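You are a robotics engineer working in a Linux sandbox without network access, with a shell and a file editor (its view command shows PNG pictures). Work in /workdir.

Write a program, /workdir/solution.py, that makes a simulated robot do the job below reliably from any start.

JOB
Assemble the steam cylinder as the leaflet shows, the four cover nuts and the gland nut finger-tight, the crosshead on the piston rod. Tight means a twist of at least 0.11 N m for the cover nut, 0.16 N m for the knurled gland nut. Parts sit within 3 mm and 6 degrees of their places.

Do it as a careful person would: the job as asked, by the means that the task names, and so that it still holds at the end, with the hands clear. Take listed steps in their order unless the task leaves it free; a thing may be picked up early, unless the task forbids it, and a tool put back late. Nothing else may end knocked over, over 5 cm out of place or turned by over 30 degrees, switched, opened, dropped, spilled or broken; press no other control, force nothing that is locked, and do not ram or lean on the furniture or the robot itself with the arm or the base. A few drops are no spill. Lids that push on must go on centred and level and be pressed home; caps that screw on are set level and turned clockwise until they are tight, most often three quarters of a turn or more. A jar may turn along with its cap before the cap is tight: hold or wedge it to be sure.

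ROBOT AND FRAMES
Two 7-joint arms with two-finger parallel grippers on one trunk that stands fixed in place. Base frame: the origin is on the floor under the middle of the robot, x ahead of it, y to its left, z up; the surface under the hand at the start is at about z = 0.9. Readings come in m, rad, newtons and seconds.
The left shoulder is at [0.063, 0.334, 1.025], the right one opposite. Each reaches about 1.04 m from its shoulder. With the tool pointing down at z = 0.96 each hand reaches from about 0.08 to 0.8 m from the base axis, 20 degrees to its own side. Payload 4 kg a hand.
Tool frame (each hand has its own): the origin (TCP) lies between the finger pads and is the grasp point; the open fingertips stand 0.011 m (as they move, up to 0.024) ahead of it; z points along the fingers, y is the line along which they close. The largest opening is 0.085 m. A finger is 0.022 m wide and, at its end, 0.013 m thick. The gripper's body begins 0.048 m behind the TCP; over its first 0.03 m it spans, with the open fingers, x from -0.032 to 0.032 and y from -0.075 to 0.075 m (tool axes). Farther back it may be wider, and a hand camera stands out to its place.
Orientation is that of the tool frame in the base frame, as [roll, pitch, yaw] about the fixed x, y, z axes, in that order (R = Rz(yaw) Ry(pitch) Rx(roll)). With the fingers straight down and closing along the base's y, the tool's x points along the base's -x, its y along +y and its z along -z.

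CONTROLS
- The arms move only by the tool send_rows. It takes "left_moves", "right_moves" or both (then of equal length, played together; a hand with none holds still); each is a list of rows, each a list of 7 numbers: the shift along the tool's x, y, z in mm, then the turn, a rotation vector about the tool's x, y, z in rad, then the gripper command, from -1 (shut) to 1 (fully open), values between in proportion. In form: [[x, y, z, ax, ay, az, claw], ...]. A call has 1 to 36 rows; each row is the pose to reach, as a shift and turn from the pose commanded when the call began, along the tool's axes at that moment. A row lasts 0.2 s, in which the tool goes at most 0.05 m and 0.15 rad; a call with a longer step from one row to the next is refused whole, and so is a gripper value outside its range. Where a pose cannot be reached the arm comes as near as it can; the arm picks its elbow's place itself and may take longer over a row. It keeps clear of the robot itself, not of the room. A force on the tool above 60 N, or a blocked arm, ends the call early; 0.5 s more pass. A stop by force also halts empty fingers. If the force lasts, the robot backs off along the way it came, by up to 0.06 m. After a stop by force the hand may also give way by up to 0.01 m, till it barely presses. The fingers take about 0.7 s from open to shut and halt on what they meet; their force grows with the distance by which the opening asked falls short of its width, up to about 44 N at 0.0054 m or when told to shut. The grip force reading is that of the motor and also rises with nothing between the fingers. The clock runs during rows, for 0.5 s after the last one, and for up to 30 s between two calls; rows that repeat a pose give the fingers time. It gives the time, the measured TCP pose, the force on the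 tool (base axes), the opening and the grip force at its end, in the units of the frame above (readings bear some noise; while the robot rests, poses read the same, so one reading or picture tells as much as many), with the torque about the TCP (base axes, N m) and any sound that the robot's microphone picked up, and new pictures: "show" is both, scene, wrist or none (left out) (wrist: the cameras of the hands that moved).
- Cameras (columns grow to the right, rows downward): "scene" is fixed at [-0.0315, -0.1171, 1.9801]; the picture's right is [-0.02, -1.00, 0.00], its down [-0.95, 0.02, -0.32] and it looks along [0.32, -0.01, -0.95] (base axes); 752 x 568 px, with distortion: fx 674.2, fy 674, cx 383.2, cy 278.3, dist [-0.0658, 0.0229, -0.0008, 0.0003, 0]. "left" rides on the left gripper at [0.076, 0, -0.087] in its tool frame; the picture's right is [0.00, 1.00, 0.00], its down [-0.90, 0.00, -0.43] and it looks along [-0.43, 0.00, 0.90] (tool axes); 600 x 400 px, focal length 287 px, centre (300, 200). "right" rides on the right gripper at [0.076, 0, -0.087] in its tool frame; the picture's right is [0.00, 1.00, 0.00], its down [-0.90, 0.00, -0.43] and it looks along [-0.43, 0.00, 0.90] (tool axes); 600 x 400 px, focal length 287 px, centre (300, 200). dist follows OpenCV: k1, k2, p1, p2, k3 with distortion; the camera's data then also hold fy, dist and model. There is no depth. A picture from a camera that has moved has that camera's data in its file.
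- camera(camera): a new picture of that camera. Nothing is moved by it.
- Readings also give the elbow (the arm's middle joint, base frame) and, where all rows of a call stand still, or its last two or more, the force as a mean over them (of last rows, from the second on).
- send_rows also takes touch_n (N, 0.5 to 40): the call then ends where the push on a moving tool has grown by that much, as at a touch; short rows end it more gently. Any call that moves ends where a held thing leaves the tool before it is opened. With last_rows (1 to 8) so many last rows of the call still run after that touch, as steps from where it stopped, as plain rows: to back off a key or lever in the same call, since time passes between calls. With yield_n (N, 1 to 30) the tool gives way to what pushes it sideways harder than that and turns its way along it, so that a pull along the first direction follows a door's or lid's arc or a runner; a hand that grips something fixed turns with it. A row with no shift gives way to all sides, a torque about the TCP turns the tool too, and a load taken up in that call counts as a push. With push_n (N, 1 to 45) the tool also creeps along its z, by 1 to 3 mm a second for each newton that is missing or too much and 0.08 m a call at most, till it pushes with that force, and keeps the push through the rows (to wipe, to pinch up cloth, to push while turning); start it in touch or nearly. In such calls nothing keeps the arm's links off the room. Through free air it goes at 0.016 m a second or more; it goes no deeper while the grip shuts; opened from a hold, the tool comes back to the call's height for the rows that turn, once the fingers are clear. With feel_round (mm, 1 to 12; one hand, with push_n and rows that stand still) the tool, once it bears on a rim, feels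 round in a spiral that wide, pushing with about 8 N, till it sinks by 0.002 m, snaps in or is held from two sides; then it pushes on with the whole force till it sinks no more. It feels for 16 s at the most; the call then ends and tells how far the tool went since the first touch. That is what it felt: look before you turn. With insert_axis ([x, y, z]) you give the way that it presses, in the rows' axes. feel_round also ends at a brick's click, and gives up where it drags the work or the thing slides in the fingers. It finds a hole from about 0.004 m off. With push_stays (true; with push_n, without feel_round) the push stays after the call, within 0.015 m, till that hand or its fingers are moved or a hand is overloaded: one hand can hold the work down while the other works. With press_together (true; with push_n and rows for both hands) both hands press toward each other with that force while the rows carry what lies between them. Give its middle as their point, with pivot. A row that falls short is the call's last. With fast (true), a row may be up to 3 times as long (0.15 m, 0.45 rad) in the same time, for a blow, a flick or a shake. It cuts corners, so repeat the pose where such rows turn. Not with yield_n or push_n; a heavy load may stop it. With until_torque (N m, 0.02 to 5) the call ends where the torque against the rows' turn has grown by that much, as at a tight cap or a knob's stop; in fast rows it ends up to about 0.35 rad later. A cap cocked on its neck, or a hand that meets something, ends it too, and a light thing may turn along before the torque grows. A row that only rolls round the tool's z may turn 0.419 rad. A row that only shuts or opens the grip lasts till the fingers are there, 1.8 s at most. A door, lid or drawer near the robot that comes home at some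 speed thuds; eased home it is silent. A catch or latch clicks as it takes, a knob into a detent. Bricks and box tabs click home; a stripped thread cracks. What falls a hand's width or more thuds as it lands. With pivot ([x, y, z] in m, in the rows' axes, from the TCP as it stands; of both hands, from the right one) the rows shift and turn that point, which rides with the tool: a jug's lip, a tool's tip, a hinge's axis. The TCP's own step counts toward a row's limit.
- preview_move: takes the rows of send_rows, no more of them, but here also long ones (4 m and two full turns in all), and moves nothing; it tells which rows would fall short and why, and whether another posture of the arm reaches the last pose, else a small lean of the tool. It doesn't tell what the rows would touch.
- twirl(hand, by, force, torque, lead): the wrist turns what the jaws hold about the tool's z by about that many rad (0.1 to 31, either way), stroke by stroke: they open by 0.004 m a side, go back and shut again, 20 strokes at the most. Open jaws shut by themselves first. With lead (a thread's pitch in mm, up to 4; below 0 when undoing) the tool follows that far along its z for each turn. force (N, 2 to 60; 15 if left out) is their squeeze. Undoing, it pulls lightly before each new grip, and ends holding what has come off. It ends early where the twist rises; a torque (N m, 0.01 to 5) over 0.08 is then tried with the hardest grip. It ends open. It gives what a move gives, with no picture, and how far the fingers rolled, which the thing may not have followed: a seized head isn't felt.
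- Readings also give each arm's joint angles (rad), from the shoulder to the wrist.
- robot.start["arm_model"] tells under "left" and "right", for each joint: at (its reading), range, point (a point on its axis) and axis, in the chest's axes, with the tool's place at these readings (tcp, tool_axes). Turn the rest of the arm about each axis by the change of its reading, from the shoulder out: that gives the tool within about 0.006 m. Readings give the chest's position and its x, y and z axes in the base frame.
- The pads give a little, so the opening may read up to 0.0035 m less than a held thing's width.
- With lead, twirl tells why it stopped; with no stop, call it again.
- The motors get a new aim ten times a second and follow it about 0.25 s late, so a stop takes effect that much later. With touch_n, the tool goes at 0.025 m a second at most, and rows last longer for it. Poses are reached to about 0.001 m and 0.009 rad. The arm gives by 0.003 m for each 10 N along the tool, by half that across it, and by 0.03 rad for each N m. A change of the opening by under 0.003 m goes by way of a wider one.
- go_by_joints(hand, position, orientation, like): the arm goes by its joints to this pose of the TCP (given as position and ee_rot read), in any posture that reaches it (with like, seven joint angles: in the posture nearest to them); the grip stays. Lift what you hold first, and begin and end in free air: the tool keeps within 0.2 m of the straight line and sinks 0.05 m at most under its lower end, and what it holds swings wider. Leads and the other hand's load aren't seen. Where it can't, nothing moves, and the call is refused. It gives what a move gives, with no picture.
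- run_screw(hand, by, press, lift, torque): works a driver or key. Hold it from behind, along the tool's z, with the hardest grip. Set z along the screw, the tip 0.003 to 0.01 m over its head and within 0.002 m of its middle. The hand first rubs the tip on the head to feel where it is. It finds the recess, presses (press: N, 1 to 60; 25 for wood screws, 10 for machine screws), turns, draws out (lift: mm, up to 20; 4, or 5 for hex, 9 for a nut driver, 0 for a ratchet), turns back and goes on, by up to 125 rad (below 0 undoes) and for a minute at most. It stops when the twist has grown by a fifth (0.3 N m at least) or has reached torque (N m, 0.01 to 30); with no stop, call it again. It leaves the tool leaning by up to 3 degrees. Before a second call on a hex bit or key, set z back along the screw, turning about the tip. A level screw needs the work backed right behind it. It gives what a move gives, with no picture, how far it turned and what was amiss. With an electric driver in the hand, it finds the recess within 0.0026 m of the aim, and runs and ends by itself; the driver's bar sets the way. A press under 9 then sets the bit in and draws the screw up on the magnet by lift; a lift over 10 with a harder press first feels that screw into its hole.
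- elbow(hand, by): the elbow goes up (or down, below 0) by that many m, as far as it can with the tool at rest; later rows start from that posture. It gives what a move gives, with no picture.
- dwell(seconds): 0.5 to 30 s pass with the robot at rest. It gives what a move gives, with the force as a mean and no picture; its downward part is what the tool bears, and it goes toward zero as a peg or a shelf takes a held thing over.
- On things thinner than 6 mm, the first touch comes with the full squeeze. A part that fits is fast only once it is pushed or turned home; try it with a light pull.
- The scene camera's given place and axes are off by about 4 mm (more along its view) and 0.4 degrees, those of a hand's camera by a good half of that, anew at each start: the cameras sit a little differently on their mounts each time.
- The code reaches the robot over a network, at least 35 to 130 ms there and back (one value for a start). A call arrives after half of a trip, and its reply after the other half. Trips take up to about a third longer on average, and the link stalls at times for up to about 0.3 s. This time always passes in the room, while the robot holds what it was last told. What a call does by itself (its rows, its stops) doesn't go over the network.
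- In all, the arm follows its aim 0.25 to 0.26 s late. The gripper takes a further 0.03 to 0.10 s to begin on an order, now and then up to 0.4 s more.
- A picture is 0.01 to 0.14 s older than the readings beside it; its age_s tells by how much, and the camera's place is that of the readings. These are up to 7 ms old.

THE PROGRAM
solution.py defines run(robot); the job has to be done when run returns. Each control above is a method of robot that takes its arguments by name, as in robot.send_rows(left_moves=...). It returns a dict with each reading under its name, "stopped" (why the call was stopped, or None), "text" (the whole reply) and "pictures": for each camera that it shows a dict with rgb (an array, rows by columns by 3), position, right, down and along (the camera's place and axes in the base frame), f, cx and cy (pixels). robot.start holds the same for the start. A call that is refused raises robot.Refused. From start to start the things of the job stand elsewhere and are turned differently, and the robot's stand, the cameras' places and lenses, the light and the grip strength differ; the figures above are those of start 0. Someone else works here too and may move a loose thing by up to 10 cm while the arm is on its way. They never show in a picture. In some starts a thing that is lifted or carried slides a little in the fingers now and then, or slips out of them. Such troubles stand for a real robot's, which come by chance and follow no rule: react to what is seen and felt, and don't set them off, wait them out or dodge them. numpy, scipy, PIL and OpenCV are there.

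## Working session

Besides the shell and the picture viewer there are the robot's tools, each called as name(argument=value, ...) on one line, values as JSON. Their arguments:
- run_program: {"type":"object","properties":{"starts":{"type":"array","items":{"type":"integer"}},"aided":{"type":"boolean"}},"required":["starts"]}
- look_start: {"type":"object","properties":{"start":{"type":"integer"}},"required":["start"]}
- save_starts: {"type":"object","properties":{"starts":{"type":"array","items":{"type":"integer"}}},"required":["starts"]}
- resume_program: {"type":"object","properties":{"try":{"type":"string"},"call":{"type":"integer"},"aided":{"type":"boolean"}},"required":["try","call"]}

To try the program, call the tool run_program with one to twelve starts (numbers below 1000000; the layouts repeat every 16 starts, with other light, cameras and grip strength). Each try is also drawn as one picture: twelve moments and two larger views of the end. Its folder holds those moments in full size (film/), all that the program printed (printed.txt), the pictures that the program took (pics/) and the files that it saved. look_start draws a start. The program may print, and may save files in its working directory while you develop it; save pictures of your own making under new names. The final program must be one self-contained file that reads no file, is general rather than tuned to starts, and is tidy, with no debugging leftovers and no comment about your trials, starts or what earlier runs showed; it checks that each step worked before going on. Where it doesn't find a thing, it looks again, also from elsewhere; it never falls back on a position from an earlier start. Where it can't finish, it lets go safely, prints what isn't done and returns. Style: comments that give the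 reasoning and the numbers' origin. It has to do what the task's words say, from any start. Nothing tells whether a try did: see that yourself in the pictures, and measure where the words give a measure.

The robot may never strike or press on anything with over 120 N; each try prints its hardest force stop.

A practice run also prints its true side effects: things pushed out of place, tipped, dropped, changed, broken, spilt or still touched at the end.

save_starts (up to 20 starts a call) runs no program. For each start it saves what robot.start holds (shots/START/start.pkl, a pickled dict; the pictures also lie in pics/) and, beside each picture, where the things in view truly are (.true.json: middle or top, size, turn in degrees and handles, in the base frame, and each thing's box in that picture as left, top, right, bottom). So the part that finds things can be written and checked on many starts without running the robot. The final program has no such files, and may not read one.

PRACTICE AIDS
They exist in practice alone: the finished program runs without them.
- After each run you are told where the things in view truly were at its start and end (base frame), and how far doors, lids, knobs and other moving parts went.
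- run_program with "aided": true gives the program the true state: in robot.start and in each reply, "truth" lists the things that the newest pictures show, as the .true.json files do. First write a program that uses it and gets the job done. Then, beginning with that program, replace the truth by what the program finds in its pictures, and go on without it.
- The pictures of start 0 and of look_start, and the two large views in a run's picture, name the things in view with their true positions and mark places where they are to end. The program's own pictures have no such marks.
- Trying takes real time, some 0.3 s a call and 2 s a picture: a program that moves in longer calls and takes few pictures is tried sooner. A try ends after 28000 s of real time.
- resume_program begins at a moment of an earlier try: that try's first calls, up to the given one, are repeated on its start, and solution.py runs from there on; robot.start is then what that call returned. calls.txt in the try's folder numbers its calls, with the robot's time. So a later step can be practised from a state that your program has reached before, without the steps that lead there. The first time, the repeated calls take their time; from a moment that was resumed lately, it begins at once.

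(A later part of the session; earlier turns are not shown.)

```bash
cd /workdir && cat src/d_arm.py
```

```text
# --------------------------------------------------------------------------------------- arms

CAMERA_PLACE = np.array([0.076, 0, -0.087])     # in the tool frame, from the brief
CAMERA_SLANT = np.arcsin(0.43)                  # between its view and the fingers
WIDE_OPEN = 0.085
HIGH = BENCH_HEIGHT + 0.32      # fingertips above the tallest thing, the 265 mm leaflet


class Arm:
    """One arm with its gripper and camera. `aim` is the commanded pose, `tool` the measured one."""

    def __init__(self, robot, side, bench):
        self.robot, self.side, self.bench = robot, side, bench
        self.sign = 1 if side == "left" else -1     # the right arm's joints 1, 5, 7 count backwards
        model = robot.start["arm_model"][side]
        chest = np.array(robot.start["chest position"])
        base, shoulder, _, elbow, _, wrist, _ = np.array(model["point"]) + chest
        self.shoulder = np.r_[base[:2], shoulder[2]]
        self.upper, self.fore = length(elbow - shoulder), length(wrist - elbow)
        self.hand = length(model["tcp"] + chest - wrist)
        self.limits = np.array(model["range"])[:, 1]
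        self.held = None                            # the part in the fingers, placed in the tool frame
        self.pinch = self.held_width = self.source = None       # how it was taken, and from where
        self.cant = 0.0                             # how far the hand is leaned over to carry it
        self.poked = False                          # a fingertip may have been in a small part's hole
        self._read(robot.start)
        self.aim, self.opening = self.tool, WIDE_OPEN
        self.lens = Lens(robot.start["pictures"][side], self.tool)

    def _read(self, reply):
        def own(name):
            return np.array(reply[f"{self.side}_{name}"])
        self.tool = pose(own("position"), Rotation.from_euler("xyz", own("ee_rot")).as_matrix())
        self.torque, self.squeeze = own("torque"), float(own("grip_force"))
        self.width, self.angles, self.elbow = float(own("gripper_width")), own("joint angles"), own("elbow")
        self.stopped = reply["stopped"]

    def joints(self, frames):
        """Joint angles for tool poses with the elbow straight up, and whether each is in reach.
        With the elbow up, no link but the hand comes down among the things on the bench."""
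        frames = np.asarray(frames)
        wrist = frames[..., :3, 3] - self.hand * frames[..., :3, 2] - self.shoulder
        span, bearing = length(wrist), np.arctan2(wrist[..., 1], wrist[..., 0])
        bend = np.arccos(np.clip((span ** 2 - self.upper ** 2 - self.fore ** 2)
                                 / (2 * self.upper * self.fore), -1, 1))
        lift = np.arccos(wrist[..., 2] / span) - np.arctan2(self.fore * np.sin(bend),
                                                            self.upper + self.fore * np.cos(bend))
        forearm = Rotation.from_euler("ZY", np.stack([bearing, lift + bend], -1)).as_matrix()
        rest = np.swapaxes(forearm, -1, -2) @ frames[..., :3, :3]
        twist = np.arctan2(rest[..., 1, 2], rest[..., 0, 2])
        nod = np.arccos(np.clip(rest[..., 2, 2], -1, 1))
        roll = np.arctan2(-rest[..., 2, 1], rest[..., 2, 0])
        # Margins to the joints' stops, to the stretched arm and to the straight wrist: near any
        # of them the arm swings its elbow out to keep up.
        fine = ((bend > 0.4) & (bend < self.limits[3] - 0.08) & (np.abs(twist) < 1.5) & (nod > 0.3)
                & (nod < self.limits[5] - 0.04) & (np.abs(roll) < self.limits[6] - 0.2))
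        return np.stack([-self.sign * bearing, lift, 0 * lift, bend, self.sign * twist, nod,
                         self.sign * roll], -1), fine

    def reaches(self, frames):
        return self.joints(frames)[1]

    def roll_of(self, frames):
        """The last joint's angle, counted about the tool's z."""
        return self.sign * self.joints(frames)[0][..., 6]

    def with_roll(self, frame, roll):
        return frame @ spun(roll - self.roll_of(frame))

    # ---- plain moves

    def _send(self, rows, **options):
        claw = np.clip(2 * self.opening / WIDE_OPEN - 1, -1, 1)
        rows = [[*map(float, row), float(claw)] for row in rows]
        self._read(self.robot.send_rows(**{f"{self.side}_moves": rows}, **options))

    def follow(self, frames, **options):
        """Pass through the poses, one per row. Tells whether the last one was come to."""
        for first in range(0, len(frames), 36):
            part, start = frames[first:first + 36], self.aim
            self._send([np.r_[within(start, frame[:3, 3]) / MM, turn_between(start, frame)]
                        for frame in part], **options)
            self.aim = part[-1]
            if self.stopped:
                self.aim = self.tool
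                if "row's line" in self.stopped:    # after a touch the aim stays on the path
                    way = unit(part[-1][:3, 3] - start[:3, 3])
                    self.aim = shifted(start, way * (way @ (self.tool - start)[:3, 3]))
                return False
        return True

    def line(self, goal, step=0.03, **options):
        """Go straight to a pose, `step` per row."""
        shift, twist = (goal - self.aim)[:3, 3], turn_between(self.aim, goal)
        count = max(1, int(np.ceil(max(length(shift) / step, length(twist) / 0.14))))
        return self.follow([shifted(self.aim, shift * part) @ pose(rotation=turn(twist * part))
                            for part in np.arange(1, count + 1) / count], **options)

    def shift(self, vector, **options):
        return self.line(shifted(self.aim, vector), **options)

    def grip(self, opening):
        self.opening = opening
        self._send([np.zeros(6)])
        if self.stopped:
            self.aim = self.tool

    def settle(self, goal, point=np.zeros(3)):
        """Go to a pose and nudge till a point that rides with the tool is right, seen from above:
        friction in the joints leaves the hand up to 1 mm off."""
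        offset = np.zeros(3)
        for _ in range(5):
            self.line(shifted(goal, offset), step=0.01)
            error = (carried(goal, point) - carried(self.tool, point)) * (1, 1, 0)
            if length(error) < 0.5 * MM:
                break
            offset = 0.5 * offset + 0.8 * error

    def touch(self, way, force):
        """Shift by `way` at 10 mm/s, at most till the push has grown by `force`; True at a touch."""
        return not self.shift(way, step=2 * MM, touch_n=force)

    def feel_round(self, force):
        """Push down and spiral out to 4 mm, till the held part finds its way on."""
        self._send([np.zeros(6)] * 2, push_n=force, feel_round=4)
        self.aim = self.tool

    def rub(self, way, force):
        """Shift by `way` at 10 mm/s while pressing along the fingers."""
        self.shift(way, step=2 * MM, push_n=force)
        self.aim = self.tool

    def withdraw(self, distance):
        if distance > MM:
            self.line(backed(self.aim, distance), step=0.012)

    def holds(self):
        return abs(self.width - self.held_width) < 3.5 * MM

    def check_hold(self):
        if not self.holds():
            raise Trouble(f"the {self.held.shape.name} has slipped out of the fingers")

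    def release(self):
        self.held, self.cant = None, 0.0
        self.grip(self.pinch.opening)

    def canted(self, frame):
        """A pose of the tool, leaned by `cant` about the underside of the held part."""
        pivot = self.held.frame[:3, 3]
        return frame @ pose(pivot, turn(self.cant * X)) @ pose(-pivot)

    def unwind(self, goal):
        """Roll back to a pose on the same axis; the last joint never goes through its stop."""
        self.roll(self.roll_of(goal) - self.roll_of(self.aim), within(self.aim, goal[:3, 3])[2])
        if length((self.aim - goal)[:3, 3]) > 0.3 * MM or length(turn_between(self.aim, goal)) > 0.004:
            self.line(goal)

    def twist(self, readings):
        """The torque against a clockwise roll, as the mean of readings that scatter by 0.03 N m."""
        torques = [self.torque]
        while len(torques) < readings:
            self._read(self.robot.dwell(seconds=0.5))
            torques.append(self.torque)
        return -np.mean(torques, 0) @ self.tool[:3, 2]

    def roll(self, angle, sink=0.0, **options):
        """Turn about the fingers' axis, sinking along it. A row that hardly shifts may turn 0.419 rad."""
        count = 1 + int(abs(angle) / (0.41 if abs(sink) < 0.3 * MM * abs(angle) else 0.14))
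        self._send([np.array([0, 0, sink / MM, 0, 0, angle]) * (row + 1) / count
                    for row in range(count)], **options)
        self.aim = self.tool if self.stopped else self.aim @ pose(sink * Z, turn(angle * Z))
        return not self.stopped

    def look(self):
        return View(self.robot.camera(camera=self.side)["pictures"][self.side], self.lens, self.width)

    # ---- planned moves

    def cloud(self):
        """Points on the hand and on what it holds, as in hand_points."""
        hand = hand_points(max(self.opening, self.width))
        if self.held is None:
            return hand
        load = carried(self.held.frame, self.held.shape.skin)
        return np.vstack([hand, np.c_[load, np.full(len(load), 2 * MM)]])

    def _leg(self, start, end):
        """Rows along a straight line, with the last joint turning evenly, never through its stop."""
        rolls = self.roll_of([start, end])
        shift = (end - start)[:3, 3]
        swing = length(end[:3, 2] - start[:3, 2]) + abs(rolls[1] - rolls[0])
        count = max(1, int(np.ceil(max(length(shift) / 0.04, swing / 0.13))))
        while True:
            frames = [self.with_roll(pointed(shifted(start, shift * part),
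                                             unit(start[:3, 2] + (end - start)[:3, 2] * part)),
                                     rolls[0] + (rolls[1] - rolls[0]) * part)
                      for part in np.arange(1, count) / count] + [end]
            if max(length(turn_between(a, b)) for a, b in zip([start] + frames, frames)) < 0.147:
                return frames
            count += 1 + count // 8

    def _raised(self, frame, height, like=None):
        """A pose with the fingers down above `frame`, drawn in toward the shoulder till in reach.
        Its last joint stands as at `frame`, or at `like`. A canted hand keeps its lean."""
        roll = np.clip(self.roll_of(frame if like is None else like), -2.8, 2.8)
        place = frame[:3, 3] - frame[:3, 2] * np.clip(height - frame[2, 3], 0, 0.1)
        place[2] = max(place[2], height)
        towards = unit((self.shoulder - place) * (1, 1, 0))
        rotation = frame[:3, :3] if self.cant else FINGERS_DOWN
        options = [self.with_roll(pose(place + towards * pull, rotation), roll)
                   for pull in np.arange(0, 0.2, 0.02)]
        return options[np.argmax(self.reaches(options))]

    def _rows(self, corners, cloud, room):
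        """Rows from corner to corner, or None if they leave the arm's reach or come nearer than
        `room` to anything."""
        frames = [frame for a, b in zip(corners, corners[1:]) if not np.allclose(a, b, atol=1e-4)
                  for frame in self._leg(a, b)] or corners[-1:]
        if not self.reaches(frames[-1:] + frames[1:]).all():
            return None
        poses = np.array([(shifted(b, (a - b)[:3, 3] / 2) @ pose(rotation=turn(turn_between(b, a) / 2)), b)
                          for a, b in zip(corners[:1] + frames, frames)]).reshape(-1, 4, 4)
        # At speed the hand cuts corners. So it needs more room once it is no longer over either
        # end, and takes half steps where it has little.
        away = np.min([length(poses[:, :2, 3] - end[:2, 3]) for end in (corners[0], corners[-1])], 0)
        rooms = self.bench.clearance(poses, cloud)
        if (rooms < np.minimum(room + np.maximum(away - 0.05, 0) / 8, 0.018)).any():
            return None
        return list(poses[(rooms < 0.012) | (np.arange(len(poses)) % 2 == 1)])

    def route(self, goal):
        """The lowest way to the goal that stays in reach and clear of all things, or None."""
        cloud, ends = self.cloud(), (self.aim, goal)
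        room = min(0.008, self.bench.clearance(ends, cloud).min() - MM)
        lowest = self.bench.headroom + cloud[:, 2].max()
        heights = lowest + np.array([0, 0.045, 0.09, 0.13, 0.17, 0.22])
        direct = length((goal - self.aim)[:2, 3]) < 0.08 or min(end[2, 3] for end in ends) > lowest
        for corners in [[]] * int(direct) + [[self._raised(end, height) for end in ends] for height in heights]:
            frames = self._rows([self.aim, *corners, goal], cloud, room)
            if frames:
                return frames
        for room in (room, min(room, 3 * MM)):
            exits = [self._way_out(end, heights, cloud, room) for end in ends]
            frames = all(exits) and self._rows([self.aim, *exits[0], *exits[1][::-1], goal], cloud, room)
            if frames:
                return frames
        return None

    def _way_out(self, end, heights, cloud, room):
        """Corners from a pose to one high up near the body, or None. Far out the arm cannot rise
        above the leaflet, and in a tight place the hand has to edge out before it may turn."""
        firsts = [end, backed(end, 0.06)] + [shifted(end, rise * Z + 0.02 * heading(side * 45 * DEG))
                                             for rise in (0.08, 0.03) for side in range(8)]
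        for first in (first for first in firsts if self._rows([end, first], cloud, room)):
            for height, aside in itertools.product(heights, (0, 0.12, -0.12)):
                corners = [first, self._raised(first, height),
                           self._raised(pose((0.27, end[1, 3] + aside, HIGH), FINGERS_DOWN), HIGH, end)]
                if self._rows([end, *corners], cloud, room):
                    return corners
        return None

    def travel(self, goal):
        """Go to the goal by a clear route and come to rest; False if there is no such route."""
        frames = self.route(goal)
        if frames is None:
            return False
        frames.append(goal)
        for first in range(0, len(frames), 24):
            if not self.follow(frames[first:first + 24]):
                raise Trouble(f"the {self.side} arm was stopped on its way: {self.stopped}")
            if self.elbow_drift() > 0.06:
                self._read(self.robot.elbow(hand=self.side, by=0.3))
        if length((self.tool - goal)[:3, 3]) > 2.5 * MM or length(turn_between(self.tool, goal)) > 0.02:
            self.aim = self.tool                    # the commanded pose was not quite the one believed
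            self.line(goal)
        return True

    def elbow_drift(self):
        """How far the elbow is from straight up. It wanders as the arm follows rows."""
        bearing, lift = self.joints(self.aim)[0][:2]
        return length(self.shoulder - self.elbow
                      + self.upper * (np.sin(lift) * heading(-self.sign * bearing) + np.cos(lift) * Z))

    def straighten(self):
        """Take the posture that `joints` expects. The hand strays meanwhile, so it must be high up."""
        angles = self.joints(self.aim)[0]
        if np.abs(self.angles - angles).max() > 0.4:
            try:
                self._read(self.robot.go_by_joints(
                    hand=self.side, position=self.aim[:3, 3].tolist(), like=angles.tolist(),
                    orientation=Rotation.from_matrix(self.aim[:3, :3]).as_euler("xyz").tolist()))
            except self.robot.Refused:      # nothing has moved; raising the elbow does most of it
                self._read(self.robot.elbow(hand=self.side, by=0.3))

    def viewpoints(self, target, azimuth, distance, slant=CAMERA_SLANT):
        """Tool poses in reach that show the target, the nearest first to the view asked for:
        from `distance`, facing `azimuth`, at `slant` from straight down."""
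        options = []
        for swing, tip, back in itertools.product(np.arange(-60, 61, 20) * DEG,
                                                  np.array([0, -12, 12]) * DEG, (0, 0.04, -0.04, 0.08)):
            rotation = turn((azimuth + swing) * Z) @ turn((CAMERA_SLANT - slant - tip) * Y) @ FINGERS_DOWN
            # The target is put 6 degrees above the picture's middle, well clear of the fingers.
            sight = turn((6 * DEG - CAMERA_SLANT) * Y) @ Z * (distance + back)
            options.append((abs(swing) + 2 * abs(tip) + 6 * abs(back),
                            pose(target - rotation @ (CAMERA_PLACE + sight), rotation)))
        frames = np.array([frame for _, frame in sorted(options, key=lambda option: option[0])])
        return frames[self.reaches(frames)]

    def look_at(self, target, azimuth, distance, slant):
        """A picture of the target from about the view asked for, or None if there is none to be had."""
        for frame in self.viewpoints(target, azimuth, distance, slant):
            # The piston, 145 mm high, may not have been found yet.
            if (frame[2, 3] > self.bench.height + 0.17 and self.bench.clearance([frame], self.cloud())[0] > 0.012
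                    and self.travel(frame)):
                return self.look()
        return None

    def unfold(self):
        """From wherever the hand starts, with the bench still unknown, to a high pose near the body."""
        inward = unit((self.shoulder - self.aim[:3, 3]) * (1, 1, 0))
        self.shift(0.03 * inward + max(0, HIGH - 0.02 - self.aim[2, 3]) * Z)
        self.line(self.with_roll(pose((0.27, self.sign * 0.25, HIGH), FINGERS_DOWN),
                                 np.clip(self.sign * self.angles[6], -2.5, 2.5)))
        self.straighten()

    def park(self):
        """Go up beside the own shoulder, where the other arm never comes."""
        place = np.r_[self.shoulder[:2] + (0.15, self.sign * 0.22), HIGH]
        if length(self.aim[:3, 3] - place) > 0.01 and not self.travel(
                self.with_roll(pose(place, FINGERS_DOWN), np.clip(self.roll_of(self.aim), -2.5, 2.5))):
            raise Trouble(f"the {self.side} arm has no clear way back")
        self.straighten()
```

```bash
cd /workdir && cat src/e_grasp.py
```

```text
# ------------------------------------------------------------------------------------- grasps

HOVER = 0.07            # the hand looks at a part from this far back before it takes it
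STEEPEST = 52 * DEG     # the most that the fingers are leaned
CROSSING = 0.25         # how far a hand goes past the robot's middle, well short of the parked arm


class Pinch:
    """Two faces `width` apart by which a part can be held. Their middle is `height` above its
    underside and `radius` off its axis, toward one of the `bearings` along which the fingers close.
    The fingertips reach `bite` past it. Given in mm and degrees."""

    def __init__(self, height, width, bite, bearings, radius=0, steady=True):
        self.height, self.width, self.bite, self.radius = np.array([height, width, bite, radius]) * MM
        self.bearings = np.array(bearings) * DEG
        self.steady = steady                    # good enough to fit the part with
        self.opening = self.width + 9 * MM      # on the way in


AROUND = range(0, 180, 15)
PINCHES = {
    # The gasket is wider than the hand opens: it is taken across its band, between two holes.
    GASKET: [Pinch(1, 32.7, 6, [quarter + off for quarter in range(0, 360, 90) for off in (0, -15, 15)], 45.65)],
    # By the rod; if the piston lies, close to its heavy end or by that.
    PISTON: [Pinch(112, 14, 18, AROUND), Pinch(47, 14, 9, AROUND, steady=False),
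             Pinch(12, 60, 7, AROUND, steady=False)],
    COVER: [Pinch(32, 34, 14, AROUND)],         # by the stuffing box
    NUT: [Pinch(4, 17, 2.7, (0, 60, 120)), Pinch(4, 19.6, 2.7, AROUND, steady=False)],
    BUSH: [Pinch(4, 24, 2.7, AROUND)],
    RING: [Pinch(4, 24, 2.7, AROUND)],
    GLAND: [Pinch(7.5, 45, 3, AROUND)],
    # Fingers that come aslant meet the crosshead's slippers, which are wider than its body.
    CROSSHEAD: [Pinch(38, 22, 10, [90]), Pinch(38, 44, 10, [0]), Pinch(34, 25.2, 10, [90], steady=False),
                Pinch(7, 25.6, 8, AROUND, steady=False)],
}


class Grasp:
    """A tool pose at which an arm takes a part. A `square` one leaves the part level and well
    inside the left hand, ready to be fitted; any other only serves to move it somewhere better.
    With one that `stands`, the hand can lean far enough to set the part upright."""

    def __init__(self, arm, pinch, tool, square, stands, cost):
        self.arm, self.pinch, self.tool = arm, pinch, tool
        self.square, self.stands, self.cost = square, stands, cost


def is_upright(part):
    return lean_of(part.frame) < 3 * DEG


def landed(part, height):
    """How a part comes to rest when it is let go on level ground."""
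    frame = pointed(part.frame, Z) if lean_of(part.frame) < part.shape.rights else part.frame
    middle = part.middle * (1, 1, 0) + (height + part.shape.depth(frame[:3, :3])) * Z
    return Thing(part.shape, pose(middle - frame[:3, :3] @ part.shape.middle, frame[:3, :3]))


def workable(arm, tools):
    """Whether the arm can be at each pose and also hover behind it."""
    tools = np.asarray(tools)
    return (arm.reaches(tools) & arm.reaches(backed(tools, HOVER))
            & (arm.sign * tools[..., 1, 3] > -CROSSING) & (tools[..., 2, 2] < -np.cos(STEEPEST)))


def attitudes(arm, part):
    """The plain grasp along each bearing, and the same with the hand pitched about that line."""
    shape = part.shape
    for pinch in PINCHES[shape]:
        # A tall part would swing in its usual pinch, or reach into the palm, if the hand were pitched.
        plain_only = pinch.steady and shape.height > 0.05 and pinch.width < 0.03
        pitches = [0] if plain_only else np.arange(-135, 136, 7.5) * DEG
        for bearing, flip, pitch in itertools.product(pinch.bearings, (-1, 1), pitches):
            contact = part.frame @ pose(
                pinch.radius * heading(bearing) + pinch.height * Z,
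                turn((bearing + flip * np.pi / 2) * Z) @ FINGERS_DOWN @ turn(pitch * Y))
            tool, steep = backed(contact, fingertip(pinch.width) - pinch.bite), np.pi - lean_of(contact)
            if steep < STEEPEST and workable(arm, tool):
                square = (arm.side == "left" and abs(pitch) < DEG and pinch.steady
                          and (is_upright(part) or shape in (GASKET, COVER)))
                swing = abs(arm.roll_of(tool) - arm.roll_of(arm.aim))
                stands = abs(pitch) < STEEPEST + shape.rights - 4 * DEG
                cost = ((abs(pitch) + steep / 2) / (15 * DEG) + 0.15 * swing + 2 * (not pinch.steady)
                        + 6 * (not stands) + 2 * (arm.side == "right"))
                yield Grasp(arm, pinch, tool, square, stands, cost)


def variants(plain):
    """The grasp with the part off the middle of the pads, or less deep between them."""
    thin = plain.pinch.radius > 0       # the pads' edges ride over the gasket unless they reach well below it
    for slide, shallow in itertools.product(np.array([0, -3, 3, -6, 6]) * MM,
                                            np.linspace(0, 3 * MM if thin else 4 * MM, 4)):
        square = plain.square and abs(slide) < 5 * MM and (shallow < 2 * MM or thin)
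        yield Grasp(plain.arm, plain.pinch, plain.tool @ pose((slide, 0, -shallow)), square, plain.stands,
                    plain.cost + (abs(slide) / 3 + shallow) / MM + 6 * (not square))


def side_room(tool, cloud, bench, but):
    """How far, 4, 2 or 1 mm, the hand may be off sideways on its way in to a pose; else 0."""
    for room in (4 * MM, 2 * MM, MM):
        if all(bench.clearance([shifted(backed(tool, back), room * side) for side in (X, -X, Y, -Y)],
                               cloud, but).min() > 0.3 * MM for back in (0, 0.008, 0.02, 0.04, HOVER)):
            return room
    return 0


def fits_round(grasp, part):
    """Whether the pads can close on their faces without the hand meeting the rest of the part."""
    hand = hand_points(grasp.pinch.width)[:, :3]
    gaps = part.distance(carried(grasp.tool, hand))
    return gaps[hand[:, 2] < -0.03].min() > 3 * MM and (part.shape is GASKET or gaps.min() > -1.5 * MM)


def best_grasp(arms, part, bench, only_square=False):
    """The cheapest grasp with room for the hand, open and shut, and with the part in view; or None.
    A unit of cost is 15 degrees of pitch, 3 mm off the pads' middle or 1 mm less depth."""
    best = None
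    plains = [plain for arm in arms for plain in attitudes(arm, part) if plain.square or not only_square]
    for plain, failed in itertools.product(plains, bench.mishaps):
        plain.cost += 3 * (length((failed - plain.tool)[:3, 3]) < 0.015
                           and np.abs(np.diag(failed[:3, :3].T @ plain.tool[:3, :3])).min() > np.cos(25 * DEG))
    for plain in sorted(plains, key=lambda plain: plain.cost):
        cloud = hand_points(plain.pinch.opening, plain.pinch.width)
        options = [grasp for grasp in variants(plain) if (grasp.square or not only_square)
                   and (best is None or grasp.cost < best.cost)]
        if not options or bench.clearance([backed(plain.tool, 4 * MM)], cloud, [part])[0] < -6 * MM:
            continue
        eye = carried(backed(plain.tool, HOVER), CAMERA_PLACE)
        hidden = bench.hides(carried(part.frame, part.shape.skin[::11]), eye, [part]).mean()
        for grasp in sorted(options, key=lambda grasp: grasp.cost):
            grasp.cost += 8 * hidden
            if ((best is None or grasp.cost < best.cost) and workable(grasp.arm, grasp.tool)
                    and fits_round(grasp, part) and bench.clearance([grasp.tool], cloud, [part])[0] > 0.7 * MM):
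                room = side_room(grasp.tool, cloud, bench, [part])
                grasp.cost += 8 * MM / room - 2 if room else np.inf
                if grasp.cost < (best.cost if best else np.inf):
                    best = grasp
    return best


def room_on_way_in(tools, cloud, bench, but, backs=(0, 0.02, 0.045, HOVER)):
    """For each pose, the least room that the hand has while it comes in along its fingers."""
    room = np.full(len(tools), np.inf)
    for back, first in itertools.product(backs, range(0, len(tools), 50)):
        open_ = first + np.flatnonzero(room[first:first + 50] > 0)
        if len(open_):
            room[open_] = np.minimum(room[open_], bench.clearance(backed(tools[open_], back), cloud, but))
    return room


def drags(arms, part, bench, chance):
    """For a part that the fingers cannot get round: an arm, a pose with a corner of its shut fingertips
    on the part or in its hole, and the 30 mm shift that draws the part into the open. The best come first;
    `chance` decides between plans about as good, so that one that has failed is not repeated for ever."""
    column = part.middle + np.arange(0, part.shape.reach, 0.5 * MM)[:, None] * Z
    top, cloud = column[part.distance(column) <= 0][-1], hand_points(0.0)
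    corners = lattice((-TIP_HALF, TIP_HALF), (-TIP_THICK, TIP_THICK), fingertip(0.0) / MM) * MM
    # Rolled aslant to its lean, the tip has one corner lowest, with both its edges rising from there.
    angles = np.arange(18) * 20 * DEG + chance.uniform(0, 20 * DEG)
    rotations = [turn(side * Z) @ turn(lean * DEG * Y) @ turn((roll + quarter) * DEG * Z) @ FINGERS_DOWN
                 for side, lean, roll, quarter in itertools.product(angles, (25, 38, 50), (30, 60), (0, 90, 180, 270))]
    tools = np.array([pose(top - rotation @ corners[(corners @ rotation[2]).argmin()], rotation)
                      for rotation in rotations])
    tools = tools[np.any([workable(arm, tools) for arm in arms], 0)]
    rooms = room_on_way_in(tools, cloud, bench, [part])
    tools, rooms = tools[rooms > 0], rooms[rooms > 0]
    body = carried(part.frame, part.shape.skin) + 2 * MM * Z
    around = lattice(spread(0.04, 0.01), spread(0.04, 0.01), bench.height + np.array([0.004, 0.1]))
    plans = []
    for way in 0.03 * heading(angles) if len(tools) else ():
        blocked = np.mean([np.clip(-bench.distance(body + way * share, [part]).min(), 0, 0.01)
                           for share in (0.2, 0.6, 1)])
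        crowded = np.mean(bench.distance(around + (top + way) * (1, 1, 0), [part]) < 0)
        ends = tools + pose(way) - pose()
        room = np.min([rooms, room_on_way_in((tools + ends) / 2, cloud, bench, [part], [2 * MM]),
                       room_on_way_in(ends, cloud, bench, [part])], 0)
        # The unit is 1 mm of room, which counts up to 4 mm. As much is lost for each 3 % of the ground
        # round the goal that is taken up, or 0.3 mm that the part would run into something. A hand that
        # leans the way it goes has its steep side against the hole's rim, and gains up to 2.5.
        worth = (np.minimum(room / MM, 4) - crowded / 0.03 - blocked / (0.3 * MM)
                 - 3.3 * tools[:, :3, 2] @ unit(way) + chance.uniform(0, 1, len(tools)))
        plans += [(worth[number] + (arm.side == "left"), arm, tools[number], way) for arm in arms
                  for number in np.flatnonzero((room > 0) & workable(arm, tools) & workable(arm, ends))]
    return [plan[1:] for plan in sorted(plans, key=lambda plan: -plan[0])[:20]]
```

```bash
cd /workdir && cat src/f_station.py
```

```text
# ------------------------------------------------------------- finding and moving loose parts

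# Large parts come first: once they are known, their holes cannot be taken for rings.
PARTS = {GASKET: 1, COVER: 1, PISTON: 1, GLAND: 1, CROSSHEAD: 1, RING: 2, BUSH: 1, NUT: 4}
# Between them these views show all sides of the cylinder and the bench to both sides of it.
# Each is aimed at x, y from the cylinder, facing an azimuth, at a slant (degrees), from a distance.
TOURS = {"left": [(-0.08, -0.08, 0, 25, 0.32), (-0.05, 0.22, 45, 25, 0.32), (0.12, 0.25, 90, 5, 0.3),
                  (0, 0, 90, 25, 0.32), (0.03, 0, 180, 25, 0.32), (0.14, -0.02, 250, 15, 0.32),
                  (0, 0, 270, 35, 0.33), (-0.1, -0.15, 290, 25, 0.3)],
         "right": [(-0.1, -0.25, 0, 25, 0.3), (-0.1, -0.48, -45, 25, 0.3), (-0.1, -0.42, -90, 5, 0.3),
                   (-0.1, -0.4, 180, 15, 0.3), (-0.1, -0.3, 90, 35, 0.32)]}
BENCH_FRONT = -0.188    # the bench's edge, from the cylinder
WORK_AREA = np.array([0.03, -0.07, 0]), (0.23, 0.55)    # its middle, from the cylinder, and half its size
# Leeways, as for refine. One view hardly tells height, so that stays with what the part rests on.
PROPPED = np.array([5 * MM, 5 * MM, 0.2 * MM, 0.05, 0.05, 0.2])
# In the tool's axes. The pads fix a held part's turn about x. As it is gripped, its depth between
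# the fingers is known from what it rests on; what slides later on goes along the fingers.
GRIPPED = np.array([2 * MM, 1 * MM, 0.2 * MM, 0.005, 0.01, 0.05])
HELD = np.array([0.3 * MM, 1 * MM, 3 * MM, 0.005, 0.03, 0.05])


class Station:
    """What is known of the bench, and the means to take parts from it and to set them down."""

    def __init__(self, robot):
        self.bench = Bench()
        self.left, self.right = self.arms = [Arm(robot, side, self.bench) for side in ("left", "right")]
        self.cylinder = self.leaflet = None
        self.fitted = []            # the parts that are on the cylinder
        self.tries = 0              # how often the present step has failed
        self.chance = np.random.default_rng(0)

    def loose(self, shape=None):
        return [thing for thing in self.bench.things
                if thing.shape in PARTS and thing not in self.fitted and shape in (None, thing.shape)]

    def missing(self, shape):
        return PARTS[shape] - sum(thing.shape is shape for thing in self.bench.things)

    def use(self, arm):
        """Only one arm is over the bench at a time."""
        (self.right if arm is self.left else self.left).park()
        return arm

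    def go(self, arm, goal):
        if not arm.travel(goal):
            raise Trouble(f"there is no clear way for the {arm.side} arm")

    # ---- looking

    def survey(self):
        """Find the fixtures, calibrate both cameras and find the parts."""
        self.find_fixtures()
        views, shift = [], -0.02 * (self.tries % 3)
        for arm in self.arms:
            own = self.tour(arm, shift)
            if not calibrate(own, self.bench):
                own += self.tour(arm, shift + 0.04)
                if not calibrate(own, self.bench):
                    raise Trouble(f"the {arm.side} camera's views of the bench do not agree")
            # The hand that does the fitting is the one to measure the cylinder.
            if arm is self.left:
                self.measure(self.cylinder, own)
            views += own
        self.measure(self.leaflet, views)
        # The board is of the same wood as the bench, so that only some of its edges show.
        find(BOARD, 1, self.place(-0.1, -0.24), (0.1, 0.1), views, self.bench, least=0.3)
        self.take_stock(views, self.place(*WORK_AREA[0]), WORK_AREA[1])

    def place(self, x, y, z=0.0):
        return carried(self.cylinder.frame, np.array([x, y, z]))

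    def measure(self, fixture, views):
        """Take a fixture's pose anew, now that the cameras are calibrated: the first look is good to 6 mm."""
        self.bench.things.remove(fixture)
        fits = [refine(Thing(fixture.shape, shifted(fixture.frame, shift)), views, self.bench, RESTING, 4 * MM)
                for shift in lattice(*[spread(6 * MM, 6 * MM)] * 2, 0)]
        seen = refine(max(fits, key=lambda seen: seen.score), views, self.bench, RESTING)
        self.bench.things.append(fixture)
        self.note("measure", seen, fixture)
        if seen.score < LIKELY:
            raise Trouble(f"the {fixture.shape.name} does not look as it should")
        fixture.frame = seen.frame

    def find_fixtures(self):
        """Look from high up, where nothing can be hit, till cylinder and leaflet are seen.
        The cameras are not yet calibrated, which lowers the scores."""
        self.bench.things, views = [], []
        for arm in self.arms[::-1]:
            arm.lens.error = np.eye(4)
            arm.unfold()
        for x, y, yaw, least in ((0.27, 0.25, 0.15, 0.44), (0.3, 0.2, 0.7, 0.41),
                                 (0.36, 0.3, 0.3, 0.38), (0.27, 0.3, 1.2, 0.34)):
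            for arm in self.arms:
                arm.travel(pose((x, arm.sign * y, HIGH), turn(arm.sign * yaw * Z) @ FINGERS_DOWN))
                views.append(arm.look())
            cylinder = find(CYLINDER, 1, np.array([0.45, 0.1, 0]), (0.2, 0.3), views, self.bench, least)
            if cylinder:
                # The leaflet stands to its right. Its long edges would also fit one column of its print
                # farther along, 0.1 m, so the search is widened only when it has failed.
                self.cylinder, half = cylinder[0], 0.04 * (1 + self.tries // 2)
                leaflet = find(LEAFLET, 1, self.place(0.1, -0.36), (half, half), views, self.bench, least)
                if leaflet:
                    self.leaflet = leaflet[0]
                    self.bench.things += [Thing(shape, self.cylinder.frame) for shape in BYSTANDERS]
                    return
            self.bench.things = []
        raise Trouble("the cylinder and its leaflet are not to be seen")

    def tour(self, arm, shift=0.0):
        """Pictures of this arm's side of the bench; a `shift` gives other viewpoints."""
        self.use(arm)
        views = [arm.look_at(self.place(x + shift, y + shift), azimuth * DEG + 10 * shift, distance, slant * DEG)
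                 for x, y, azimuth, slant, distance in TOURS[arm.side]]
        return [view for view in views if view]

    def take_stock(self, views, middle, half):
        """Within `half` (x, y) of a place, check the known parts and look for all that are missing."""
        def inside(thing, margin=0.0):
            return (np.abs(thing.middle - middle)[:2] < np.add(half, margin)).all()

        for part in filter(inside, self.loose()):
            seen = refine(part, views, self.bench, RESTING if is_upright(part) else LEANING)
            if seen.shown > 0.8 and seen.score < max(part.score - 0.15, FAINT):
                self.bench.things.remove(part)
            elif seen.score > LIKELY:
                part.shape = by_colour(part, views, self.bench)
        tower = self.cylinder if inside(self.cylinder, 0.05) else None
        for shape in PARTS:
            count = self.missing(shape) + (self.missing(BUSH) if shape is RING else 0)
            if count > 0 and shape is not BUSH:
                for part in find(shape, count, middle, half, views, self.bench, tower=tower):
                    under = shifted(pose(part.frame[:3, 3]), -STAND.height * Z)
                    if (shape is GASKET and abs(under[2, 3] - self.bench.height) < 2 * MM
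                            and all(thing.shape is not STAND for thing in self.bench.things)):
                        self.bench.things.append(Thing(STAND, under))

    def look_round(self, place):
        """Find anew what lies near a place: a part may be moved by 0.1 m, or roll as far."""
        arm = self.use(self.left if place[1] > -0.1 else self.right)
        doubted = [part for part in self.loose() if length(part.middle - place) < 0.005]
        place = place * (1, 1, 0) + self.bench.height * Z
        views = [arm.look_at(place, azimuth, 0.33, 20 * DEG) for azimuth in np.arange(4) * np.pi / 2]
        for part in doubted:
            self.bench.things.remove(part)
        self.take_stock([view for view in views if view], place, (0.14, 0.14))

    def look_everywhere(self, shift=0.0):
        views = self.tour(self.left, shift) + self.tour(self.right, shift)
        self.take_stock(views, self.place(*WORK_AREA[0]), np.add(WORK_AREA[1], abs(shift)))

    def locate(self, shape):
        """The loose part of this kind that lies nearest to the cylinder; those in doubt come last."""
        for shift in (0.0, 0.04, -0.04):
            if not self.loose(shape):
                print(f"looking over the whole bench for a {shape.name}")
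                self.look_everywhere(shift)
        if not self.loose(shape):
            raise Hopeless(f"no {shape.name} is to be seen")
        return min(self.loose(shape), key=lambda part: (part.score < CLEAR,
                                                        length(part.middle - self.cylinder.middle)))

    def sight(self, arm, part):
        """Look at a part that the hand is over and note where it is. Gives how far it has moved."""
        views, before = [arm.look()], Thing(part.shape, part.frame)
        seen = refine(part, views, self.bench, RESTING if is_upright(part) else PROPPED)
        # The flange may come between camera and fingertips; so near the lens, 1 mm of it hides much.
        body, spare = carried(part.frame, part.shape.skin[::5]), 4 * DEG * (seen.score < CLEAR)
        if self.bench.hides(body, views[0].eye, [part], spare).mean() > 0.4:
            return 0.0
        if seen.score < CERTAIN and is_upright(part):
            self.bench.things.remove(part)
            places = part.frame[:3, 3] + lattice(spread(0.015, 1.5 * MM), spread(0.015, 1.5 * MM), 0)
            other = fit(part.shape, upright(part.shape, min(10 * DEG, 6 * MM / part.shape.reach)),
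                        places, views, self.bench, RESTING)
            self.bench.things.append(part)
            seen = other if other.score > seen.score + 0.05 else seen
        if seen.score < (FAINT if length(seen.middle - part.middle) < 2 * MM else LIKELY):
            self.bench.blanks.append(part.middle)
            raise Trouble(f"the {part.shape.name} is not where it was", part.middle)
        part.frame, part.score = seen.frame, seen.score
        part.shape = by_colour(part, views, self.bench)
        if part.shape is not before.shape:
            return np.inf
        if not part.shape.period:   # a round part has no turn of its own
            part.frame = pointed(pose(seen.frame[:3, 3], before.frame[:3, :3]), seen.frame[:3, 2])
        return length(carried(part.frame, part.shape.skin) - carried(before.frame, part.shape.skin)).max()

    def sight_held(self, arm, leeway):
        """See how the part sits in the hand that is to fit it. False if it does not show, or is tipped."""
        arm.check_hold()
        view, shape, options = arm.look(), arm.held.shape, []
        for shift in np.array([0, 3, -3, 6, -6])[:, None] * MM * np.eye(3)[leeway[:3].argmax()]:
            options.append(refine(Thing(shape, view.tool @ shifted(arm.held.frame, shift)), [view],
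                                  self.bench, leeway, axes=view.tool[:3, :3]))
        seen = max(options, key=lambda seen: seen.score)
        self.note("grip", seen, view)
        held = np.linalg.inv(view.tool) @ seen.frame
        if seen.score < FAINT or np.pi - lean_of(held) > 7 * DEG:
            return False
        # The turn of a small part is known better from the pads on its faces than from a picture.
        # So is its lean, unless a large part has plainly swung between the pads.
        turned = held if shape in (GASKET, COVER) else arm.held.frame
        swung = shape.reach > 0.05 and np.pi - lean_of(held) > 1.5 * DEG
        arm.held = Thing(shape, pointed(pose(held[:3, 3], turned[:3, :3]), held[:3, 2] if swung else -Z))
        return True

    def note(self, *what):
        pass

    # ---- handling

    def take(self, part, grasp):
        """Take the part and lift it. False if it turns out to lie so differently that the grasp
        has to be planned anew."""
        arm, pinch = self.use(grasp.arm), grasp.pinch
        grip = np.linalg.inv(part.frame) @ grasp.tool       # the grasp follows the part as it is seen
        arm.opening = pinch.opening
        self.go(arm, backed(grasp.tool, HOVER))
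        if self.sight(arm, part) > 4 * MM:
            return False
        try:
            if not arm.line(backed(part.frame @ grip, 0.014), step=5 * MM, touch_n=6):
                raise Trouble(f"the hand met something on its way to the {part.shape.name}", part.middle)
            if self.sight(arm, part) > 4 * MM:
                return False
            tool = part.frame @ grip
            arm.line(backed(tool, 0.012))
            arm.poked = part.shape.reach < 0.02
            # Heights read up to 1.5 mm wrong, so go 2 mm deeper unless the fingertips touch.
            if arm.touch(tool[:3, 2] * 0.014, 4):
                if within(tool, arm.tool[:3, 3])[2] < -3 * MM:
                    raise Trouble(f"the fingers could not get round the {part.shape.name}", part.middle)
                arm.line(backed(arm.aim, 1.2 * MM))
            arm.grip(0.0)
            # The pads give by up to 3.5 mm; a nut may be held across its flats or its corners.
            if not -3.5 * MM < arm.width - pinch.width < (2 * MM if grasp.square else 5 * MM):
                width = arm.width
                self.bench.blanks += [part.middle] * (width < 5 * MM)
                arm.grip(pinch.opening)
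                raise Trouble(f"the fingers shut to {width / MM:.0f} mm on the {part.shape.name}", part.middle)
            # Closing has centred the part between the pads; along them it stays where it was.
            off = within(arm.tool, carried(tool, 0.02 * Z)) - 0.02 * Z
            arm.held = Thing(part.shape, shifted(np.linalg.inv(grip), off * (1, 0, 1)))
            arm.pinch, arm.held_width, arm.source, arm.poked = pinch, arm.width, part, False
            self.bench.things.remove(part)
            if grasp.square:
                self.sight_held(arm, GRIPPED)
        except Trouble:
            self.bench.mishaps.append(grasp.tool)
            raise
        finally:
            if not arm.held:
                arm.withdraw(HOVER - max(0, -within(part.frame @ grip, arm.aim[:3, 3])[2]))
        self.lift(arm)
        arm.check_hold()
        return True

    def lift(self, arm):
        """Raise the part just taken. The pads' friction bears 0.55 of the grip force, so a weak grip
        hardly holds the 11 N cover: leaned by 30 degrees, the lower finger takes an eighth off that load."""
        if arm.source.middle[2] > self.bench.height + 0.08:         # it may hang on a stud or the rod
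            return arm.shift(0.06 * Z, step=5 * MM, touch_n=20)
        if arm.held.shape is COVER and (arm.squeeze < 23 or self.tries > 2):
            inward = np.sign(within(arm.aim, arm.shoulder)[1])      # the wrist goes toward the shoulder
            for arm.cant in inward * np.array([30, -30, 20, -20]) * DEG:
                # It is first tipped on its rim, 62 mm from its middle, and only then lifted off.
                way = [arm.canted(backed(arm.aim, rise)) for rise in (0.031, 0.045, HOVER)]
                if arm.reaches(way).all() and self.bench.clearance(way[1:], arm.cloud()).min() > 3 * MM:
                    return arm.line(way[0]) and arm.line(way[-1], step=5 * MM)
            arm.cant = 0.0
        arm.withdraw(HOVER)

    def spots(self, arm, shape):
        """Clear places on the bench for a part that this arm brings, the best first."""
        if shape is GASKET:                     # from the flat bench it could not be picked up again
            yield from (thing.frame[:3, 3] + STAND.height * Z for thing in self.bench.things if thing.shape is STAND)
        elif shape.reach > 0.05 and is_upright(arm.source) and arm.source.frame[2, 3] < self.bench.height + 0.02:
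            yield arm.source.frame[:3, 3]       # a large part is best put back where it was
        cell = 5 * MM
        xs, ys = np.arange(BENCH_FRONT, 0.2, cell), np.arange(-0.55, 0.35, cell)
        places = self.place(0, 0) + lattice(xs, ys, 0)
        free = (self.bench.distance(places + 2.5 * MM * Z) > 2 * MM).reshape(len(xs), len(ys))
        free[0] = False
        room = cv2.distanceTransform(free.astype(np.uint8), cv2.DIST_L2, 5).ravel() * cell
        edge = places[:, 0] - places[0, 0]
        # Room round it counts most; then a short way, the left hand's own side, and being far
        # enough from the bench's edge for a dropped part to stay on it.
        worth = (np.minimum(room, shape.reach + 0.04) - 0.04 * length(places - arm.tool[:3, 3])
                 - 0.1 * np.maximum(0.05 - places[:, 1], 0) - (places[:, 1] < -CROSSING) / 10 + 0.2 * np.minimum(edge, 0.1))
        # Close to the cylinder the hand has no room, and behind it on the right the leaflet is in the way.
        x, y, _ = (places - self.cylinder.middle).T
        worth[(room < shape.half[0] + cell) | (edge < 0.045) | (np.hypot(x, y) < 0.135) | ((x > 0) & (y < 0.1))
              | (arm.sign * places[:, 1] < -CROSSING)] = -1
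        while worth.max() > -1:
            place = places[worth.argmax()]
            worth[length(places - place) < 0.025] = -1
            yield place

    def laid(self, arm, place, yaw, righting):
        """The tool pose that puts the held part on a place. If `righting`, that is upright, or so near
        to it that the part rights itself or at least comes off its head; otherwise it is as it lay."""
        held = arm.held
        tool = spun(yaw) @ np.linalg.inv(held.frame)
        short = np.pi - lean_of(tool) - (STEEPEST - DEG)
        if not righting or (short > held.shape.rights and lean_of(arm.source.frame) < 110 * DEG):
            tool = spun(yaw) @ arm.source.frame @ np.linalg.inv(held.frame)
        elif short > 0:
            tool = pointed(tool, unit(tool[:3, 2] * (1, 1, 0)) * np.sin(STEEPEST - DEG) - Z * np.cos(STEEPEST - DEG))
        points = np.vstack([hand_points(arm.pinch.opening, arm.held_width)[:, :3],
                            carried(held.frame, held.shape.skin)])
        return shifted(tool, place - np.r_[carried(tool, held.middle)[:2], carried(tool, points)[:, 2].min()])

    def placings(self, arm):
        """Tool poses at which to let go of the held part, each with the part as it will then lie. First come
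        those after which the left hand can take it well, then any that right it, and last its old place."""
        held, cloud = arm.held, hand_points(arm.pinch.opening, arm.held_width)
        places = list(itertools.islice(self.spots(arm, held.shape), 60))
        for (righting, choosy), place in itertools.product(((True, True), (True, False), (False, False)), places):
            tools = np.array([self.laid(arm, place, yaw, righting) for yaw in np.arange(24) * 15 * DEG])
            tools = tools[workable(arm, tools) & workable(arm, tools + pose(0.025 * Z) - pose())]
            for tool in sorted(tools, key=lambda tool: abs(arm.roll_of(tool) - arm.roll_of(arm.aim))):
                part = landed(Thing(held.shape, tool @ held.frame), place[2])
                if (side_room(shifted(tool, 2 * MM * Z), cloud, self.bench, []) < 2 * MM
                        or self.bench.distance(carried(part.frame, held.shape.skin) + 4 * MM * Z).min() < 2 * MM):
                    continue
                regrasp = choosy and best_grasp([self.left], part, self.bench, only_square=is_upright(part))
                if not choosy or (regrasp and regrasp.stands and (regrasp.cost < 3 or not is_upright(part))):
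                    yield tool, part
        yield arm.source.frame @ np.linalg.inv(held.frame), arm.source

    def set_down(self, arm):
        """Put the held part on the bench and draw the hand back."""
        for tool, part in self.placings(arm):
            if arm.travel(shifted(tool, 0.025 * Z)):
                arm.check_hold()
                arm.touch(-0.033 * Z, 3 + 60 * part.shape.reach)
                arm.check_hold()
                arm.release()
                self.bench.things.append(part)
                arm.withdraw(HOVER)
                return part
        raise Hopeless(f"there is no free place to set the {arm.held.shape.name} down")

    def wipe(self, arm):
        """A nut or ring may wedge, out of the camera's sight, on a fingertip that has been in its hole.
        The tips then touch the bench some 9 mm early, and a firm rub or two takes it off. Gives where they rubbed."""
        arm.poked, rubbed, way = False, [], 0.02 * X
        for place in itertools.islice(self.spots(arm, RING), 60):
            tool = arm.with_roll(pose(place + (fingertip(arm.width) + 2 * MM) * Z, FINGERS_DOWN),
                                 np.clip(arm.roll_of(arm.aim), -2.5, 2.5))
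            if (len(rubbed) < 4 and all(length(place - other) > 0.05 for other in rubbed)
                    and all(side_room(end, arm.cloud(), self.bench, []) > 2 * MM
                            for end in (tool, shifted(tool, way)))
                    and arm.travel(backed(tool, 0.018))):
                arm.touch(-0.026 * Z, 3)
                wedged = arm.tool[2, 3] > tool[2, 3] + MM
                self.note("wipe", arm.tool[2, 3] - tool[2, 3])
                if wedged:
                    arm.rub(way, 20)
                    rubbed.append(place)
                arm.withdraw(HOVER)
                if not wedged:
                    break
        return rubbed

    def drag(self, part):
        """Press lightly on a part that lies too close to something, and draw it into the open.
        False if there is no way to."""
        for arm, tool, way in drags(self.arms, part, self.bench, self.chance):
            self.use(arm).opening = 0.0
            if arm.travel(backed(tool, HOVER)):
                self.note("drag", part, arm, tool, way)
                if arm.line(backed(tool, 0.012), step=5 * MM, touch_n=6):
                    arm.settle(backed(tool, 0.008))
                    if arm.touch(tool[:3, 2] * 0.024, 3):
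                        arm.rub(way, 5)
                        part.frame, arm.poked = shifted(part.frame, way), True
                arm.withdraw(HOVER)
                self.recover(part.middle)
                return True
        return False

    def shift_out(self, part):
        """Bring a part that cannot be taken squarely to a better place, or at least nearer to that.
        A small part is dragged rather than taken by a poor grasp, the more so once tries have failed."""
        grasp = best_grasp(self.arms, part, self.bench)
        poor = grasp is None or (grasp.cost > (18 if self.tries < 2 else 12) and part.shape.reach < 0.02)
        if poor and self.drag(part):
            return
        if grasp is None:
            raise Trouble(f"the {part.shape.name} lies where the fingers cannot get at it", part.middle)
        if self.take(part, grasp):
            self.set_down(grasp.arm)

    def fetch(self, shape):
        """End with a part of this kind held squarely in the left hand."""
        for _ in range(8):
            part = self.locate(shape)
            grasp = best_grasp([self.left], part, self.bench, only_square=True)
            if grasp is None or grasp.cost > 7.5:
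                self.shift_out(part)
            elif self.take(part, grasp):
                return
        raise Trouble(f"the {shape.name} would not come to lie where it can be taken", part.middle)

    def recover(self, place):
        """Empty the hands, and look again where things may have changed: round a place, if one is given."""
        places = [] if place is None else [place]
        for arm in self.arms:
            if arm.held and arm.holds():
                self.set_down(arm)
            elif arm.held:
                arm.release()
                places = [arm.tool[:3, 3]]
            elif arm.poked:
                places += self.wipe(arm)[-1:]
        for place in places:
            self.look_round(place)
```

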